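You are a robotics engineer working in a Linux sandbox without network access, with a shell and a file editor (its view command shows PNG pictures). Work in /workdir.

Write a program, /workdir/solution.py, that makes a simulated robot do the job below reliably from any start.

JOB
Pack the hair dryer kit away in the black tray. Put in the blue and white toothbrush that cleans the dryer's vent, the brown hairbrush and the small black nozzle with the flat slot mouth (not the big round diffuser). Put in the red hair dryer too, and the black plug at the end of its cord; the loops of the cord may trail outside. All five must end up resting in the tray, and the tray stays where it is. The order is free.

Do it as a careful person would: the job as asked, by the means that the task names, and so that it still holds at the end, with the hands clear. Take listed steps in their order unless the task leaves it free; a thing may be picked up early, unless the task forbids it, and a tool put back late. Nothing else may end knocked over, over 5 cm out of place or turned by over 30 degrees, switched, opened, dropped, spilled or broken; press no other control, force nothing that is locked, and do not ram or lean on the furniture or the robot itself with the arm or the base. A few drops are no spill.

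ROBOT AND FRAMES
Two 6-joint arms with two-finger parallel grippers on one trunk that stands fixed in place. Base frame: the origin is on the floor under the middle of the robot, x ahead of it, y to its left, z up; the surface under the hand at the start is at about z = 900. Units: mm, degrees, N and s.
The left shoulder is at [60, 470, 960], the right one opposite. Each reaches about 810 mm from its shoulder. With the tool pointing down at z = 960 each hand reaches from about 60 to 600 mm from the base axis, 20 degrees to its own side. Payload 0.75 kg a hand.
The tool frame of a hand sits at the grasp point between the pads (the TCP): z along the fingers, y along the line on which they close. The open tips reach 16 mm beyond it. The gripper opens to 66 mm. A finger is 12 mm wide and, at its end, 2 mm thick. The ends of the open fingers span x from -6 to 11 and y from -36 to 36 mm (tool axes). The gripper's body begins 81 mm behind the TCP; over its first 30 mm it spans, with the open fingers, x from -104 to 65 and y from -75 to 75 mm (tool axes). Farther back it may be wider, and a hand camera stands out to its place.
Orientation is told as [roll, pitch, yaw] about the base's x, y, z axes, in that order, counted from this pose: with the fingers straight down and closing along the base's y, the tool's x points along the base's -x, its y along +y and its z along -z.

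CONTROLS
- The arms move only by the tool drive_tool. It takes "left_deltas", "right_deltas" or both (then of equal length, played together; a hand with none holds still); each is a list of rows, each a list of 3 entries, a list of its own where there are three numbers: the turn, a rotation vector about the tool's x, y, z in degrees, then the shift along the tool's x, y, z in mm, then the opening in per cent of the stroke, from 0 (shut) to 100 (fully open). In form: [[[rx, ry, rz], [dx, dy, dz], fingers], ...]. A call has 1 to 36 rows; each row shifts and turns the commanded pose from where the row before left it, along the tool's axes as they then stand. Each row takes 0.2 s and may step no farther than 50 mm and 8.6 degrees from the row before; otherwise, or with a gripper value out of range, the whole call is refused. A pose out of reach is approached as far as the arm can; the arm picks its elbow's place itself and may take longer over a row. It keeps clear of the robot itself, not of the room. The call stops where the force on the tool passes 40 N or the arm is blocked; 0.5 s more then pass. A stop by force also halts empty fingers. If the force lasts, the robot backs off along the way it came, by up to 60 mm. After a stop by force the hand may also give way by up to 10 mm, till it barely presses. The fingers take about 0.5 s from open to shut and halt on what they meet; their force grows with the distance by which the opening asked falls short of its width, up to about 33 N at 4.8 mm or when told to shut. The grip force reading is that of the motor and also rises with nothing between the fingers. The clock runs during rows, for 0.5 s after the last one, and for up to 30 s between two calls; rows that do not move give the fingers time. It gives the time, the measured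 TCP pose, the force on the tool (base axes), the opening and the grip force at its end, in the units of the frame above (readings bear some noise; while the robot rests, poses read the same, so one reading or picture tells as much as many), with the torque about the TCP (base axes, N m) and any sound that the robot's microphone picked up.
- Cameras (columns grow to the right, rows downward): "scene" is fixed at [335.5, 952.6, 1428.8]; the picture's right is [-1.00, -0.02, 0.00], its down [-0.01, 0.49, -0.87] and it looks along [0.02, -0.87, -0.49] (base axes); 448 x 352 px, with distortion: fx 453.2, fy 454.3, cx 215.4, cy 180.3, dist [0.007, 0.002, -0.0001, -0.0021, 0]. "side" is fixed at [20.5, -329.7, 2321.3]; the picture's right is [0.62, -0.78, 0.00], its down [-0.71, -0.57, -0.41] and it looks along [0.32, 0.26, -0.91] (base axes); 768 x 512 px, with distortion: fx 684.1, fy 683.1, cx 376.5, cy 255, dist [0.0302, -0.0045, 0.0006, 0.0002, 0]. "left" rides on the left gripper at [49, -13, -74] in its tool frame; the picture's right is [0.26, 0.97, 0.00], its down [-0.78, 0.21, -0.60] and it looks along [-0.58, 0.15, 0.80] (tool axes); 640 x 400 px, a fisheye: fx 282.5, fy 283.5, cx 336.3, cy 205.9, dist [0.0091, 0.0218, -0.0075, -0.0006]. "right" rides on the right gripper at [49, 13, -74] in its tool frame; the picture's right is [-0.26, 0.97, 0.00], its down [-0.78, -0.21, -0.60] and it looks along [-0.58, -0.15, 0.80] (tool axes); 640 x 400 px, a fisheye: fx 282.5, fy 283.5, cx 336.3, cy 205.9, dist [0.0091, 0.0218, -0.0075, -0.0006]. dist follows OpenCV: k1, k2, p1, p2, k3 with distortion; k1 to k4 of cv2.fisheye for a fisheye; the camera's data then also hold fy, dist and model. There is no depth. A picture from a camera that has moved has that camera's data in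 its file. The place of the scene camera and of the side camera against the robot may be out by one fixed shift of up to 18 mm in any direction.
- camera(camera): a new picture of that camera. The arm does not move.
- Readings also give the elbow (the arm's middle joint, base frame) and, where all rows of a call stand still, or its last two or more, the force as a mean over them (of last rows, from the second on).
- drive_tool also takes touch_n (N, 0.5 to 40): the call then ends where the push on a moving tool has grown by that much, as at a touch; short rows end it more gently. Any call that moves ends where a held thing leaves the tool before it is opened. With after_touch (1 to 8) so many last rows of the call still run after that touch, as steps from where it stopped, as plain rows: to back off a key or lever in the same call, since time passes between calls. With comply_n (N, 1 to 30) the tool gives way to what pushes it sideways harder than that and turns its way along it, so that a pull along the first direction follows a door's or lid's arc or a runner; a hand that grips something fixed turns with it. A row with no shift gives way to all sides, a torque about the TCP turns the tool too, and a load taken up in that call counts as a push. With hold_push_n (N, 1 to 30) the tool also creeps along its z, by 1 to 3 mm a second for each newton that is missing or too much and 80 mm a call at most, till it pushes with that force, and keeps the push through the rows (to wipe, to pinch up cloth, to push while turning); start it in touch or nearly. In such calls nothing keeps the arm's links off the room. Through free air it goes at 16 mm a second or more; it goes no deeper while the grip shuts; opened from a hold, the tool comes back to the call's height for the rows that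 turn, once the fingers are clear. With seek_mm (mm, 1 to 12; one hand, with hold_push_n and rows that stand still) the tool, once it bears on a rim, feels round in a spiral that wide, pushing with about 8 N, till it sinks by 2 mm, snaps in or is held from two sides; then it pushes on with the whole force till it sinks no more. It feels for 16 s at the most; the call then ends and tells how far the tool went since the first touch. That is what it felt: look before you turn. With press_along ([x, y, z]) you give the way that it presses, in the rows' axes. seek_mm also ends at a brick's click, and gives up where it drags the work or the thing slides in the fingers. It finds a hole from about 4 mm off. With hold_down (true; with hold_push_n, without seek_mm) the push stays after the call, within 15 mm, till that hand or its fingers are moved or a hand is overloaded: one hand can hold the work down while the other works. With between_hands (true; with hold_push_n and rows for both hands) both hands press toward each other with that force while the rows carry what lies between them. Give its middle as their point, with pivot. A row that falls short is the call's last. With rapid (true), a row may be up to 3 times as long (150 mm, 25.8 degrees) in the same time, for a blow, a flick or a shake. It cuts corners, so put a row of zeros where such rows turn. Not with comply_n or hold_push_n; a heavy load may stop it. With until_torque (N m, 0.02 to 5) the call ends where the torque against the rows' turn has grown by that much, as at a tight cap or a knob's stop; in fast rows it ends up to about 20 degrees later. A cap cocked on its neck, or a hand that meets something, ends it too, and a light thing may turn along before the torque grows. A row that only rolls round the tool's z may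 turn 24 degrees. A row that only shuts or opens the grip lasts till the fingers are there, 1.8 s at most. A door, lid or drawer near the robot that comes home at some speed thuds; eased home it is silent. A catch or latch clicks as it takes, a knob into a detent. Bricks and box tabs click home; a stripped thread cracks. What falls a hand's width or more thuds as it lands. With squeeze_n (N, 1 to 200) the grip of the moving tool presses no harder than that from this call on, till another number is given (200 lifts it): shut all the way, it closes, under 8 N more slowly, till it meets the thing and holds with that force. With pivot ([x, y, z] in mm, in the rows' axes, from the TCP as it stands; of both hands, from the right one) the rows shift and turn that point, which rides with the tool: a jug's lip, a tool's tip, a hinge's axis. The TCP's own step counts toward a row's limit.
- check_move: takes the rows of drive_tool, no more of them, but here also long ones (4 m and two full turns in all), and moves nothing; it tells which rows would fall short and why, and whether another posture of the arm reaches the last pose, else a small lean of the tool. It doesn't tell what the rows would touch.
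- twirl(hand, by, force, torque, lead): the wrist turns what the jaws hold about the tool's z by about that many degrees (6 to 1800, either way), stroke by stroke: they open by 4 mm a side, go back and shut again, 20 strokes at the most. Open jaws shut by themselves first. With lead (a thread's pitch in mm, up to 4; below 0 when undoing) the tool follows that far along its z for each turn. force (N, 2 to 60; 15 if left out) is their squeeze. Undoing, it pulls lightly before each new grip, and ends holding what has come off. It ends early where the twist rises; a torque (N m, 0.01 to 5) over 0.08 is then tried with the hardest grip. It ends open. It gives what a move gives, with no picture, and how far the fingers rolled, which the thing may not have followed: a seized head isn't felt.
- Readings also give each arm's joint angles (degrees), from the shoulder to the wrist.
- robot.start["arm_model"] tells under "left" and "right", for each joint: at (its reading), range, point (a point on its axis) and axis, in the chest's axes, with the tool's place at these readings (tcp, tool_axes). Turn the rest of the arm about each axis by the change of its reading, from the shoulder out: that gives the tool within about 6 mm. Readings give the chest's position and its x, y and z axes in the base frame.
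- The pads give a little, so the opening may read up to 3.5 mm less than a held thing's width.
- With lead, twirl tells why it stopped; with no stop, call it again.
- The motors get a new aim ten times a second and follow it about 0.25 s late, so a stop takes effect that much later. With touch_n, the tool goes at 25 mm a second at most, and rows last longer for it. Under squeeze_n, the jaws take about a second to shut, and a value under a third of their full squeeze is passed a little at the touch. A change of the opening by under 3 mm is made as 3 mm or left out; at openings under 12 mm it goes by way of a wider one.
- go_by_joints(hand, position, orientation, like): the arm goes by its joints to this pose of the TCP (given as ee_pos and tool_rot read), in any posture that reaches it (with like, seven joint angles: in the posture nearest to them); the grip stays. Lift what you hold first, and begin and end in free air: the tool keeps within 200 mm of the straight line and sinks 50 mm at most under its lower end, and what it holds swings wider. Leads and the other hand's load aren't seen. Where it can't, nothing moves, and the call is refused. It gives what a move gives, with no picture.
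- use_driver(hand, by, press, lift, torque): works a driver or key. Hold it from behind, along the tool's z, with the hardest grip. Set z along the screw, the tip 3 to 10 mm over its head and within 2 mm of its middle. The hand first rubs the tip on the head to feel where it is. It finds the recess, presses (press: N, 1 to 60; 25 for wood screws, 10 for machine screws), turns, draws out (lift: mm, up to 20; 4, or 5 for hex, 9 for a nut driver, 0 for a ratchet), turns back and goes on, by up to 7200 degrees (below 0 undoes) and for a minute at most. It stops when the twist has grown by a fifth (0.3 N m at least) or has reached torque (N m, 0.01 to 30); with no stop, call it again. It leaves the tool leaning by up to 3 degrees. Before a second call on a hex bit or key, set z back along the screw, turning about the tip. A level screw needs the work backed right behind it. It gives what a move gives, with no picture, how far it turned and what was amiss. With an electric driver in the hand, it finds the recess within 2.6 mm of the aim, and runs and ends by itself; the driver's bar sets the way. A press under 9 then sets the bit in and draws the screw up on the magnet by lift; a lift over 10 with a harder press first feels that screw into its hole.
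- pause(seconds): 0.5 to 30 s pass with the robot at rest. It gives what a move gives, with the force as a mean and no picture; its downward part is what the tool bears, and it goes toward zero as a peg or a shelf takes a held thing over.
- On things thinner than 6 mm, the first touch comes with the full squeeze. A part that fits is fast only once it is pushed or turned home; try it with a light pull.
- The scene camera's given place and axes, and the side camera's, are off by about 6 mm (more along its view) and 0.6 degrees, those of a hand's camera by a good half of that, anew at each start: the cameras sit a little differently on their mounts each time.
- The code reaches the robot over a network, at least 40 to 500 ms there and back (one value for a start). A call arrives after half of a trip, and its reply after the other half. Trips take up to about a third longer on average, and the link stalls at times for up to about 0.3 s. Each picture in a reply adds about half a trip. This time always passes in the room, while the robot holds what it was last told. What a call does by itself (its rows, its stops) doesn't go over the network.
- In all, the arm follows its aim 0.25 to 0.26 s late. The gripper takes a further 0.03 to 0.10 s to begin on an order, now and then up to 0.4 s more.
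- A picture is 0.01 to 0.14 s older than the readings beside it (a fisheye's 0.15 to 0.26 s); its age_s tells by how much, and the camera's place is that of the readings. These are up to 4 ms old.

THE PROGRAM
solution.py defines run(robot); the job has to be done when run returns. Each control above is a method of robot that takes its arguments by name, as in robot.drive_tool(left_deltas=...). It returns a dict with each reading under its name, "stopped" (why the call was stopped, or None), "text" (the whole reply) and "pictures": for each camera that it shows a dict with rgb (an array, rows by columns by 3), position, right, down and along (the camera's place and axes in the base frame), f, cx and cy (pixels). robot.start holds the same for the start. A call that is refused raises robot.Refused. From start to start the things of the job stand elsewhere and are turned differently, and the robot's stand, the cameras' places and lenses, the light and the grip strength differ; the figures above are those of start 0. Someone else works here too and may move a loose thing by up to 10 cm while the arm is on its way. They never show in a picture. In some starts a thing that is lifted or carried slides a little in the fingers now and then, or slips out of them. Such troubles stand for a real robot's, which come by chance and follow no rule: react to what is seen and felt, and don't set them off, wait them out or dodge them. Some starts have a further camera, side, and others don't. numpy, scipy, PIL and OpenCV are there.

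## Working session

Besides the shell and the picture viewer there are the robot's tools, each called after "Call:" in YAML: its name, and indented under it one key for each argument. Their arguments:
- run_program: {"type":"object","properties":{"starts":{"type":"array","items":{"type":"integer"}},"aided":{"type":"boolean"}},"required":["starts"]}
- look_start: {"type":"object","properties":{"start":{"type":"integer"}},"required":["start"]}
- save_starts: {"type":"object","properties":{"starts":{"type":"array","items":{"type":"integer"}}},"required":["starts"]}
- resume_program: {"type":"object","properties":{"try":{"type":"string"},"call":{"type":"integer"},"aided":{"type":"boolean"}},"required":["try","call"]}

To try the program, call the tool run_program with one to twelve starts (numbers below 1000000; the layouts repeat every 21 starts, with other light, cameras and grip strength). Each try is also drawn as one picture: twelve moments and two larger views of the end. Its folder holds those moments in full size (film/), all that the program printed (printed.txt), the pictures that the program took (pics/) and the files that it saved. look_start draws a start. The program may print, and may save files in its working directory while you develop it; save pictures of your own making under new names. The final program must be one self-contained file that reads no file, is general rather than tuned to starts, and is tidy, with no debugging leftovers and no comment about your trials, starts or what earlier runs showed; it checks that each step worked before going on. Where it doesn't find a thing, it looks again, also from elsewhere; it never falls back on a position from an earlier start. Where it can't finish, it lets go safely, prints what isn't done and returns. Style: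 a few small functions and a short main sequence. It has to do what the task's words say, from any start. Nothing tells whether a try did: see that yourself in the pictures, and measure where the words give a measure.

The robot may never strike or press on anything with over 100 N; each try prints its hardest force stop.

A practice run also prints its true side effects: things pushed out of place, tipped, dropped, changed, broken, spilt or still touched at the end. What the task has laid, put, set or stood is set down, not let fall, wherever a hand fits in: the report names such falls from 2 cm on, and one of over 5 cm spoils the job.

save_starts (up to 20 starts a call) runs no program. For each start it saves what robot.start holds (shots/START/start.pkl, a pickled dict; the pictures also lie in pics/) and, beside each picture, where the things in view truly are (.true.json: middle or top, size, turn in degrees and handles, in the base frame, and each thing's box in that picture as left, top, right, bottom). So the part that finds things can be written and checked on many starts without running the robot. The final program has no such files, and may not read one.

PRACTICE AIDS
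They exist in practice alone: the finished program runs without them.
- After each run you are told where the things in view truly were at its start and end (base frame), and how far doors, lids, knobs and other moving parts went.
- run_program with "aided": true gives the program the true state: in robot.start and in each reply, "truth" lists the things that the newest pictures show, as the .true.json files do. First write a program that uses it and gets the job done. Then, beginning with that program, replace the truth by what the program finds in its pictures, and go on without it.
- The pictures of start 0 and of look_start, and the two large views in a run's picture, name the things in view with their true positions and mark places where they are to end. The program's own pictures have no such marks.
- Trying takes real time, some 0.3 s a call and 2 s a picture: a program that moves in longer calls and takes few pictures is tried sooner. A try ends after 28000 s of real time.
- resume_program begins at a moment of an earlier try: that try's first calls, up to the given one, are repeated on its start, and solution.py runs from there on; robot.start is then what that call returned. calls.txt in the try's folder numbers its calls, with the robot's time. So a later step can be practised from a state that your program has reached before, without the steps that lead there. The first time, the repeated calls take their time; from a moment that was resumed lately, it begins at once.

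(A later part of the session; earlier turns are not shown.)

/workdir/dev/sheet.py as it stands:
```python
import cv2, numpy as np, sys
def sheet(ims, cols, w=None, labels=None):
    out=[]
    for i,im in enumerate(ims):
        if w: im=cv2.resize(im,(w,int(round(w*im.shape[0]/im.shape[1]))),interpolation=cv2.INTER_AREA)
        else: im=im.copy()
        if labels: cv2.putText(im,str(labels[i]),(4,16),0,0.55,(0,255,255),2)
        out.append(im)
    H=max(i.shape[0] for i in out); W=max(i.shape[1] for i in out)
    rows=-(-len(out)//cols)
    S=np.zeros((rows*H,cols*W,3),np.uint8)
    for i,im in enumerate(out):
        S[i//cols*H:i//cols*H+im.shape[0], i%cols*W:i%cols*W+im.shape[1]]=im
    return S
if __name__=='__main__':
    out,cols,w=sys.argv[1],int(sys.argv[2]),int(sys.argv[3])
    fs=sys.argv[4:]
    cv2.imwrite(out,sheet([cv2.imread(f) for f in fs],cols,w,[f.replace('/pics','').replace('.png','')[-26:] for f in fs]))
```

View /workdir/v/a.png

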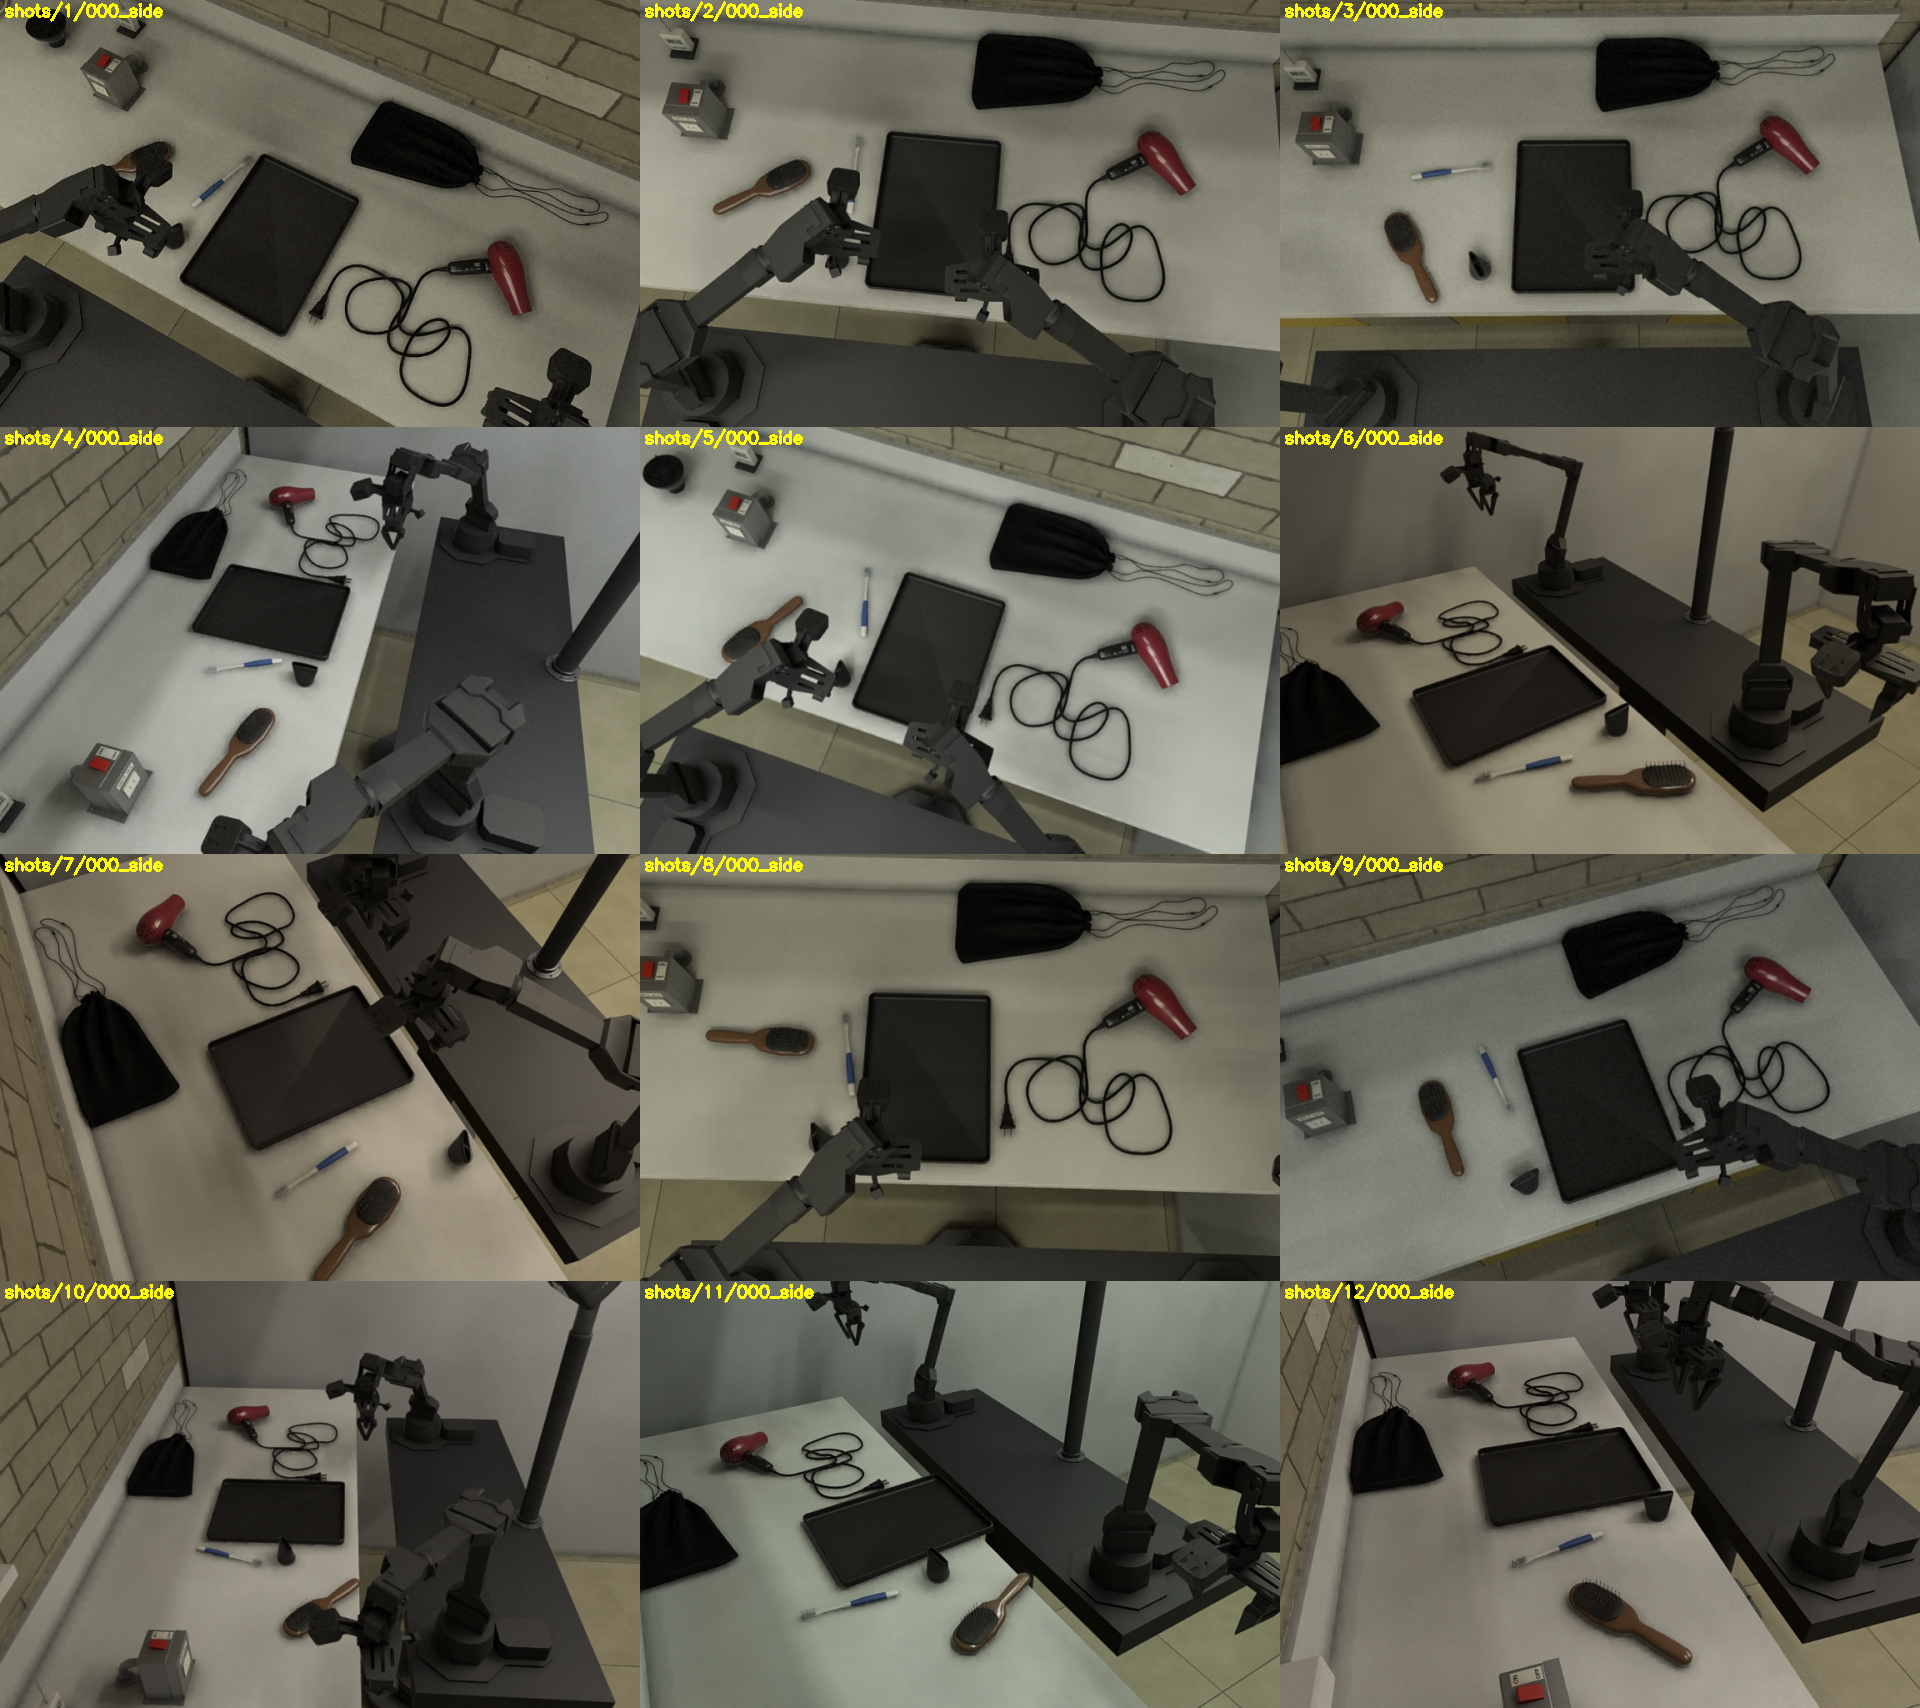

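View /workdir/v/b.png

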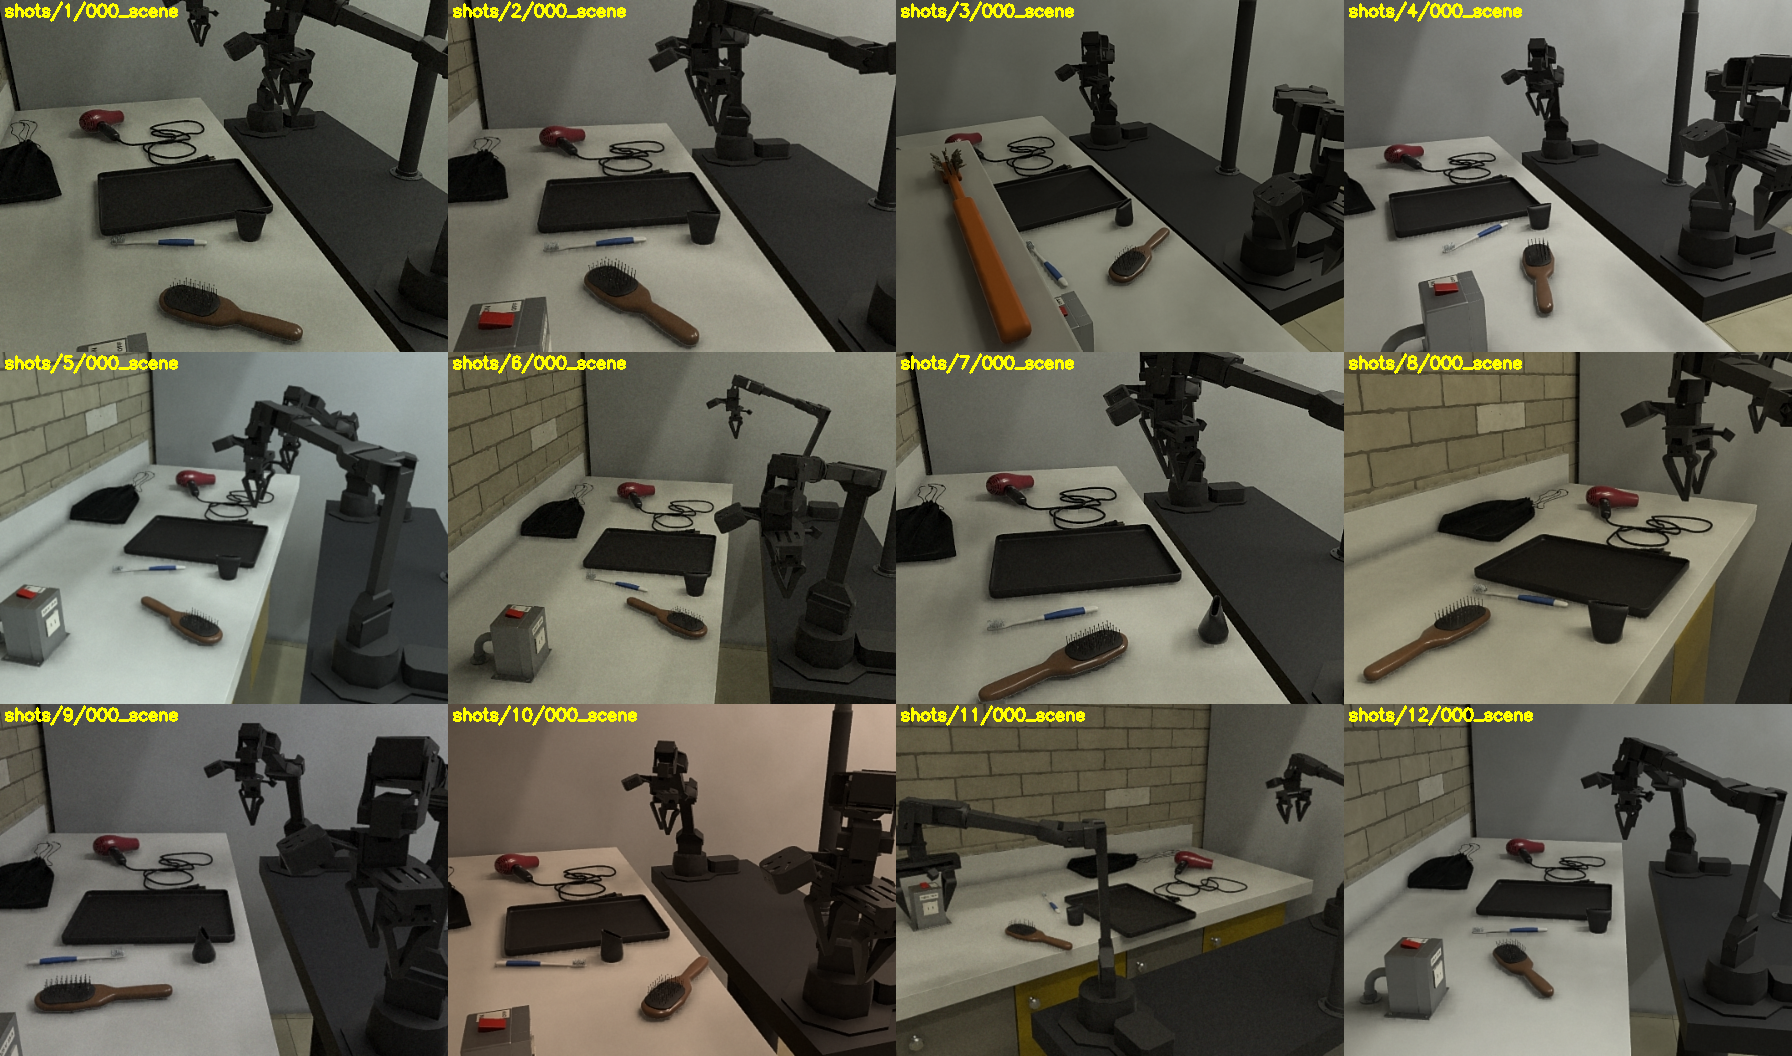

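View /workdir/v/c.png

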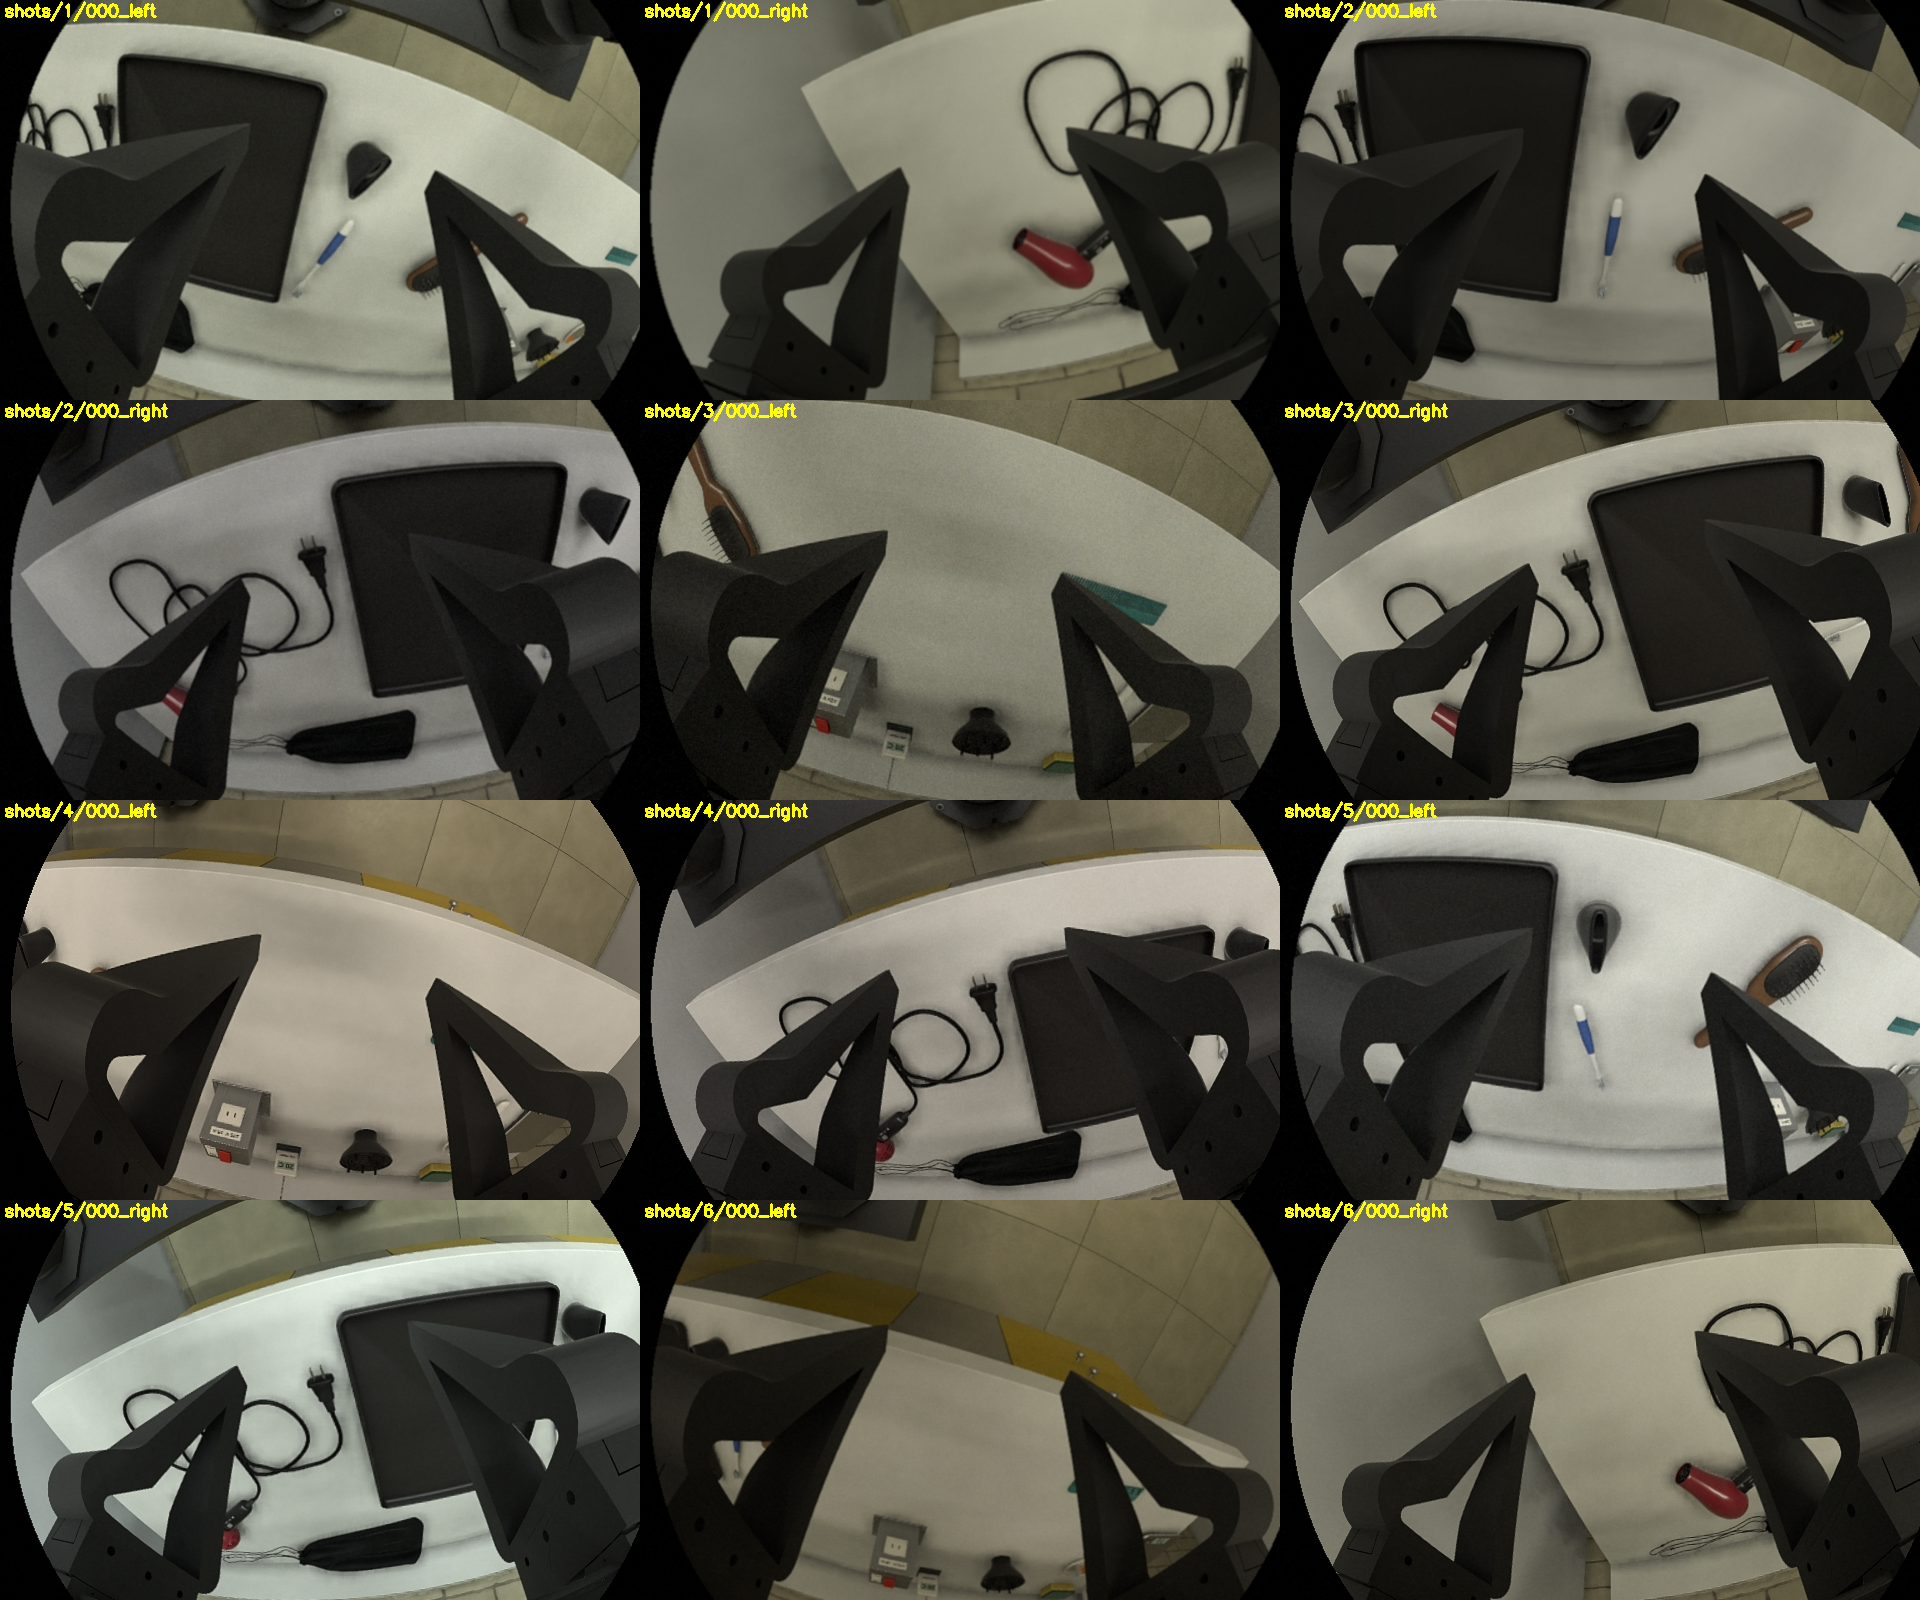

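```bash
cd /workdir; cat > dev/base.py <<'E'
import pickle, time
import numpy as np, cv2
from scipy.spatial.transform import Rotation as Rot
DOWN = np.diag([-1., 1., -1.])
LOG = []
def rpy(r): return Rot.from_euler('xyz', r, degrees=True).as_matrix() @ DOWN
def aim(yaw, lean=0, roll=0): return rpy([roll, -lean, yaw])
class Bot:
    def __init__(s, robot):
        s.r = robot; s.last = robot.start; s.grip = {'left': 100, 'right': 100}
        s.note('start', robot.start)
    def note(s, tag, rep):
        LOG.append((tag, rep)); s.last = rep if 'left_ee_pos' in rep else s.last
        return rep
    def pose(s, h): return np.array(s.last[h + '_ee_pos']), rpy(s.last[h + '_tool_rot'])
    def rows(s, h, p, R, step=40, turn=7, grip=None):
        p0, R0 = s.pose(h)
        if R is None: R = R0
        if grip is not None: s.grip[h] = grip
        rv = Rot.from_matrix(R0.T @ R).as_rotvec()
        n = int(max(1, np.ceil(np.linalg.norm(p - p0) / step), np.ceil(np.degrees(np.linalg.norm(rv)) / turn)))
        return [[np.degrees(rv / n).tolist(), ((R0 @ Rot.from_rotvec(rv * i / n).as_matrix()).T @ (p - p0) / n).tolist(), s.grip[h]] for i in range(n)]
    def move(s, h, p, R=None, step=40, turn=7, grip=None, tag='', **kw):
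        p = np.array(p, float)
        rows = s.rows(h, p, R, step, turn, grip)
        while rows:
            t = time.time()
            rep = s.note('move ' + tag, s.r.drive_tool(**{h + '_deltas': rows[:36]}, **kw)); rows = rows[36:]
            if rep['stopped']: break
        q, Q = s.pose(h)
        print(h, tag, 'want', p.round(1), 'err', (q - p).round(1), 'rot err', None if R is None else np.degrees(Rot.from_matrix(Q @ R.T).as_rotvec()).round(1), 'F', rep[h + '_wrist_force'], 'w', rep[h + '_gripper_width'], rep[h + '_grasp_force'], 'stop', rep['stopped'], 'pics', list(rep.get('pictures', {})), 't', rep['time_s'], 'real %.1f' % (time.time() - t))
        return rep
    def cam(s, c, tag=''):
        t = time.time()
        rep = s.note('cam ' + tag, s.r.camera(camera=c))
        return rep['pictures'][c]
def dump():
    pickle.dump(LOG, open('log.pkl', 'wb'))
E
cat > dev/e1.py <<'E'
def run(robot):
    b = Bot(robot)
    try:
        T = {t['name']: t for t in robot.start['truth']} if isinstance(robot.start['truth'], list) else robot.start['truth']
        print(robot.start['truth'])
        r = b.move('left', [330, 330, 1200], aim(-20, -15)); print(r['text']); print(list(r))
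        b.cam('left'); print(LOG[-1][1]['text']); print(list(LOG[-1][1]))
        b.move('right', [330, -250, 1200], aim(20, -15)); b.cam('right')
        b.move('right', [330, -250, 1200], aim(20, -15), grip=0); b.cam('right')
        b.move('right', [520, -330, 1080], aim(10, 0), grip=100); b.cam('right')
        b.move('right', [560, -330, 1020], aim(10, 10)); b.cam('right')
        b.move('right', [570, -300, 1010], aim(-50, 0)); b.cam('right')
        b.move('right', [480, -250, 1020], aim(-30, 0)); b.cam('right')
        b.move('right', [360, -50, 990], aim(0, 0)); b.cam('right')
        b.move('right', [330, -250, 1200], aim(20, -15))
        b.move('left', [360, 330, 1020], aim(-20, 0)); b.cam('left')
        b.move('left', [320, 330, 1000], aim(-32, 0)); b.cam('left')
        b.move('left', [490, 345, 980], aim(-18, 0)); b.cam('left')
        b.move('left', [320, 445, 1000], aim(-12, 0)); b.cam('left')
    finally:
        dump()
E
cat dev/base.py dev/e1.py > solution.py
```

```text
(no output)
```

Call:
run_program:
  starts: [0]
  aided: true

```text
start 0: the program ran to its end; ended at 32 s after 25 calls; force stops 0; side effects: none; picture: runs/003_start0/film.png
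truly, at the start (base frame, mm): toothbrush middle [550.0, 330.0, 908.0], turned -18.0 degrees; accessory tray middle [470.0, 130.0, 910.0], turned -90.0 degrees; hairbrush middle [342.0, 440.0, 920.0], turned -12.0 degrees; concentrator nozzle middle [373.0, 330.0, 928.0], turned -122.0 degrees; hair dryer plug middle [376.0, -40.0, 909.0], turned 92.0 degrees; hair dryer middle [600.0, -336.0, 921.0], turned 130.0 degrees; hair dryer cord middle [441.0, -216.0, 905.0]; hair dryer switch middle [620.0, -301.0, 942.0], slid to 0.0 (shut 0.0, open 22.0)
truly, at the end (base frame, mm): toothbrush middle [550.0, 330.0, 908.0], turned -18.0 degrees; accessory tray middle [470.0, 130.0, 910.0], turned -90.0 degrees; hairbrush middle [342.0, 440.0, 920.0], turned -12.0 degrees; concentrator nozzle middle [373.0, 330.0, 928.0], turned -122.0 degrees; hair dryer plug middle [376.0, -40.0, 909.0], turned 92.0 degrees; hair dryer middle [600.0, -336.0, 921.0], turned 130.0 degrees; hair dryer cord middle [441.0, -216.0, 905.0]; hair dryer switch middle [620.0, -301.0, 942.0], slid to 0.0 (shut 0.0, open 22.0); outlet switch middle [646.0, 695.0, 1017.0], turned to -12.0 degrees (shut -12.0, open 12.0)
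truly, parts that move: hair dryer switch slides from 0 (shut) to 22 (open) mm: 0 at the start, 0 to 0 on the way, 0 at the end; outlet switch turns from -12 (shut) to 12 (open) degrees: -12 at the start, -12 to -12 on the way, -12 at the end
1.6, 0.0, 12.9, 0.0, 123.7, 62.0]
right_elbow: [174.0, -255.0, 1144.9]
left joints allow a turn about the tool's z of: [180.0, -160.0]
chest position: [0.2, 0.0, 959.9]
chest axes: [[1.0, 0.0, 0.0], [0.0, 1.0, 0.0], [0.0, 0.0, 1.0]]
['stopped', 'text', 'time_s', 'left_ee_pos', 'left_tool_rot', 'left_wrist_force', 'left_torque', 'left_gripper_width', 'left_grasp_force', 'left_joint angles', 'left_elbow', 'left hand out of reach, approached as far as the arm can', 'right_ee_pos', 'right_tool_rot', 'right_wrist_force', 'right_torque', 'right_gripper_width', 'right_grasp_force', 'right_joint angles', 'right_elbow', "left joints allow a turn about the tool's z of", 'chest position', 'chest axes', 'truth', 'pictures']
taken
['stopped', 'text', 'taken', 'truth', 'pictures']
right  want [ 330. -250. 1200.] err [-15.6  99.4 -45.5] rot err [ 0.2 -6.3 -9.5] F [15.5, 18.4, 11.7] w 65.9 0.0 stop None pics [] t 4.2 real 1.3
right  want [ 330. -250. 1200.] err [-15.1  87.5 -41.9] rot err [ 0.3 -5.6 -8. ] F [16.1, 19.2, 12.5] w 0.0 22.9 stop None pics [] t 5.9 real 0.8
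right  want [ 520. -330. 1080.] err [-9.  -5.7  6. ] rot err [ 0.8  0.6 -0.2] F [-22.4, -6.3, -11.2] w 65.9 0.1 stop None pics [] t 8.8 real 2.0
right  want [ 560. -330. 1020.] err [3.8 0.2 6. ] rot err [ 0.5 -0.7 -0. ] F [4.8, 2.4, 7.4] w 65.9 0.1 stop None pics [] t 10.9 real 1.0
right  want [ 570. -300. 1010.] err [ 0.7 -3.1 -5.7] rot err [-0.5  0.4  0.4] F [-31.1, -10.7, -11.3] w 65.9 0.0 stop None pics [] t 14.2 real 1.4
right  want [ 480. -250. 1020.] err [  3.1   2.7 -13.1] rot err [-1.   1.1 -0.7] F [22.0, 12.3, 6.8] w 65.9 0.0 stop None pics [] t 16.4 real 0.9
right  want [360. -50. 990.] err [-4.6 -2.4 12.4] rot err [ 0.5 -1.6  0.1] F [-14.9, -20.9, -9.4] w 65.9 0.0 stop None pics [] t 19.2 real 1.5
right  want [ 330. -250. 1200.] err [ 11.8  42.9 -51.5] rot err [-0.2 -2.3 -3.4] F [-4.3, -2.8, -14.3] w 65.9 0.0 stop None pics [] t 22.1 real 1.3
left  want [ 360.  330. 1020.] err [ 0.6 -2.5 -4.1] rot err [0.5 1.5 0.2] F [11.6, -6.3, 3.0] w 65.9 0.1 stop None pics [] t 24.1 real 1.2
left  want [ 320.  330. 1000.] err [ 1.2  2.1 -0.6] rot err [-0.  -0.2  0.4] F [11.0, -4.3, 4.0] w 65.9 0.0 stop None pics [] t 25.9 real 1.0
left  want [490. 345. 980.] err [-4.8 -2.4  5.8] rot err [-0.5 -1.  -1.3] F [-16.0, 2.7, -4.6] w 65.9 0.0 stop None pics [] t 28.4 real 1.2
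left  want [ 320.  445. 1000.] err [ 5.5 -4.8 -2.6] rot err [-0.2  0.5  0.6] F [11.0, -2.3, 1.2] w 65.9 0.1 stop None pics [] t 30.8 real 2.1
```

```bash
cd /workdir; ls runs/003_start0 runs/003_start0/*/; cat runs/003_start0/calls.txt | cut -c1-200; head -c 5000 runs/003_start0/printed.txt
```

```text
runs/003_start0:
calls.txt
film
film.png
log.pkl
pics
printed.txt
solution.py

runs/003_start0/film/:
00_0s.png
01_6s.png
02_6s.png
03_11s.png
04_11s.png
05_16s.png
06_16s.png
07_22s.png
08_22s.png
09_28s.png
10_28s.png
11_32s.png

runs/003_start0/pics/:
000_left.json
000_left.png
000_right.json
000_right.png
000_scene.json
000_scene.png
000_side.json
000_side.png
002_left.json
002_left.png
004_right.json
004_right.png
007_right.json
007_right.png
009_right.json
009_right.png
012_right.json
012_right.png
014_right.json
014_right.png
017_right.json
017_right.png
019_right.json
019_right.png
023_left.json
023_left.png
025_left.json
025_left.png
028_left.json
028_left.png
030_left.json
030_left.png
1 1.7 s drive_tool
2 2.1 s camera
3 4.2 s drive_tool
4 4.6 s camera
5 5.9 s drive_tool
6 6.3 s camera
7 8.8 s drive_tool
8 9.2 s camera
9 10.9 s drive_tool
10 11.3 s camera
11 14.2 s drive_tool
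12 14.6 s camera
13 16.4 s drive_tool
14 16.7 s camera
15 19.2 s drive_tool
16 19.6 s camera
17 22.1 s drive_tool
18 24.1 s drive_tool
19 24.4 s camera
20 25.9 s drive_tool
21 26.3 s camera
22 28.4 s drive_tool
23 28.7 s camera
24 30.8 s drive_tool
25 31.2 s camera
[{'name': 'toothbrush', 'centre': [550.0, 330.0, 908.0], 'size': [190.0, 15.0, 17.0], 'yaw': -18.0, 'tilt': 0, 'foot_top_z': [900.0, 917.0], 'handles': [[514.0, 342.0, 904.0]]}, {'name': 'accessory tray', 'centre': [470.0, 130.0, 910.0], 'size': [270.0, 370.0, 20.0], 'yaw': -90.0, 'tilt': 0, 'foot_top_z': [900.0, 920.0]}, {'name': 'hairbrush', 'centre': [342.0, 440.0, 920.0], 'size': [234.0, 68.0, 40.0], 'yaw': -12.0, 'tilt': 3, 'foot_top_z': [898.0, 942.0], 'handles': [[273.0, 454.0, 909.0]]}, {'name': 'concentrator nozzle', 'centre': [373.0, 330.0, 928.0], 'size': [64.0, 48.0, 56.0], 'yaw': -122.0, 'tilt': 0, 'foot_top_z': [900.0, 956.0]}, {'name': 'hair dryer plug', 'centre': [376.0, -40.0, 909.0], 'size': [34.0, 18.0, 69.0], 'yaw': 92.0, 'tilt': 93, 'foot_top_z': [898.0, 919.0]}, {'name': 'hair dryer', 'centre': [600.0, -336.0, 921.0], 'size': [174.0, 72.0, 162.0], 'yaw': 130.0, 'tilt': 98, 'foot_top_z': [855.0, 987.0]}, {'name': 'hair dryer cord', 'centre': [441.0, -216.0, 905.0], 'corners': [[585.0, -236.0, 909.0], [410.0, -39.0, 907.0], [323.0, -349.0, 903.0], [460.0, -358.0, 903.0]], 'top_z': 910.0}, {'name': 'hair dryer switch', 'centre': [620.0, -301.0, 942.0], 'handles': [[620.0, -301.0, 943.0]], 'moves': 'slides', 'axis': [-0.48, 0.86, -0.2], 'now': 0.0, 'shut_open': [0.0, 22.0]}]
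left  want [ 330.  330. 1200.] err [ -3.  -11.9 -16.5] rot err [-0.7 -3.4  3.9] F [-12.8, 5.2, -13.4] w 65.9 0.0 stop None pics [] t 1.7 real 1.1
time_s: 1.7
left_ee_pos: [327.0, 318.1, 1183.5]
left_tool_rot: [0.4, 11.6, -16.0]
left_wrist_force: [-12.8, 5.2, -13.4]
left_torque: [-0.16, -0.31, 0.08]
left_gripper_width: 65.9
left_grasp_force: 0.0
left_joint angles: [28.3, 2.5, 0.0, 63.5, 2.6, 125.4, 13.6]
left_elbow: [124.0, 436.0, 1257.0]
left hand out of reach, approached as far as the arm can: row 4 (row 4: joint 5 at its end (1 is at the shoulder); short by 22.0 mm and 5.0 degrees)
right_ee_pos: [291.3, -33.5, 1119.7]
right_tool_rot: [1.6, -0.9, 0.0]
right_wrist_force: [0.5, 1.4, -3.2]
right_torque: [2.91, -1.58, 0.02]
right_gripper_width: 65.9
right_grasp_force: 0.0
right_joint angles: [62.1, 41.6, 0.0, 12.9, 0.0, 123.7, 62.0]
right_elbow: [174.0, -255.0, 1144.9]
left joints allow a turn about the tool's z of: [180.0, -160.0]
chest position: [0.2, 0.0, 959.9]
chest axes: [[1.0, 0.0, 0.0], [0.0, 1.0, 0.0], [0.0, 0.0, 1.0]]
['stopped', 'text', 'time_s', 'left_ee_pos', 'left_tool_rot', 'left_wrist_force', 'left_torque', 'left_gripper_width', 'left_grasp_force', 'left_joint angles', 'left_elbow', 'left hand out of reach, approached as far as the arm can', 'right_ee_pos', 'right_tool_rot', 'right_wrist_force', 'right_torque', 'right_gripper_width', 'right_grasp_force', 'right_joint angles', 'right_elbow', "left joints allow a turn about the tool's z of", 'chest position', 'chest axes', 'truth', 'pictures']
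taken
['stopped', 'text', 'taken', 'truth', 'pictures']
right  want [ 330. -250. 1200.] err [-15.6  99.4 -45.5] rot err [ 0.2 -6.3 -9.5] F [15.5, 18.4, 11.7] w 65.9 0.0 stop None pics [] t 4.2 real 1.3
right  want [ 330. -250. 1200.] err [-15.1  87.5 -41.9] rot err [ 0.3 -5.6 -8. ] F [16.1, 19.2, 12.5] w 0.0 22.9 stop None pics [] t 5.9 real 0.8
right  want [ 520. -330. 1080.] err [-9.  -5.7  6. ] rot err [ 0.8  0.6 -0.2] F [-22.4, -6.3, -11.2] w 65.9 0.1 stop None pics [] t 8.8 real 2.0
right  want [ 560. -330. 1020.] err [3.8 0.2 6. ] rot err [ 0.5 -0.7 -0. ] F [4.8, 2.4, 7.4] w 65.9 0.1 stop None pics [] t 10.9 real 1.0
right  want [ 570. -300. 1010.] err [ 0.7 -3.1 -5.7] rot err [-0.5  0.4  0.4] F [-31.1, -10.7, -11.3] w 65.9 0.0 stop None pics [] t 14.2 real 1.4
right  want [ 480. -250. 1020.] err [  3.1   2.7 -13.1] rot err [-1.   1.1 -0.7] F [22.0, 12.3, 6.8] w 65.9 0.0 stop None pics [] t 16.4 real 0.9
right  want [360. -50. 990.] err [-4.6 -2.4 12.4] rot err [ 0.5 -1.6  0.1] F [-14.9, -20.9, -9.4] w 65.9 0.0 stop None pics [] t 19.2 real 1.5
right  want [ 330. -250. 1200.] err [ 11.8  42.9 -51.5] rot err [-0.2 -2.3 -3.4] F [-4.3, -2.8, -14.3] w 65.9 0.0 stop None pics [] t 22.1 real 1.3
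left  want [ 360.  330. 1020.] err [ 0.6 -2.5 -4.1] rot err [0.5 1.5 0.2] F [11.6, -6.3, 3.0] w 65.9 0.1 stop None pics [] t 24.1 real 1.2
left  want [ 320.  330. 1000.] err [ 1.2  2.1 -0.6] rot err [-0.  -0.2  0.4] F [11.0, -4.3, 4.0] w 65.9 0.0 stop None pics [] t 25.9 real 1.0
left  want [490. 345. 980.] err [-4.8 -2.4  5.8] rot err [-0.5 -1.  -1.3] F [-16.0, 2.7, -4.6] w 65.9 0.0 stop None pics [] t 28.4 real 1.2
left  want [ 320.  445. 1000.] err [ 5.5 -4.8 -2.6] rot err [-0.2  0.5  0.6] F [11.0, -2.3, 1.2] w 65.9 0.1 stop None pics [] t 30.8 real 2.1
```

```bash
cd /workdir; python3 dev/sheet.py v/a.png 3 640 runs/003_start0/pics/0{02,04,07,09,12,14,17,19,23,25,28,30}*.png
```

```text
(no output)
```

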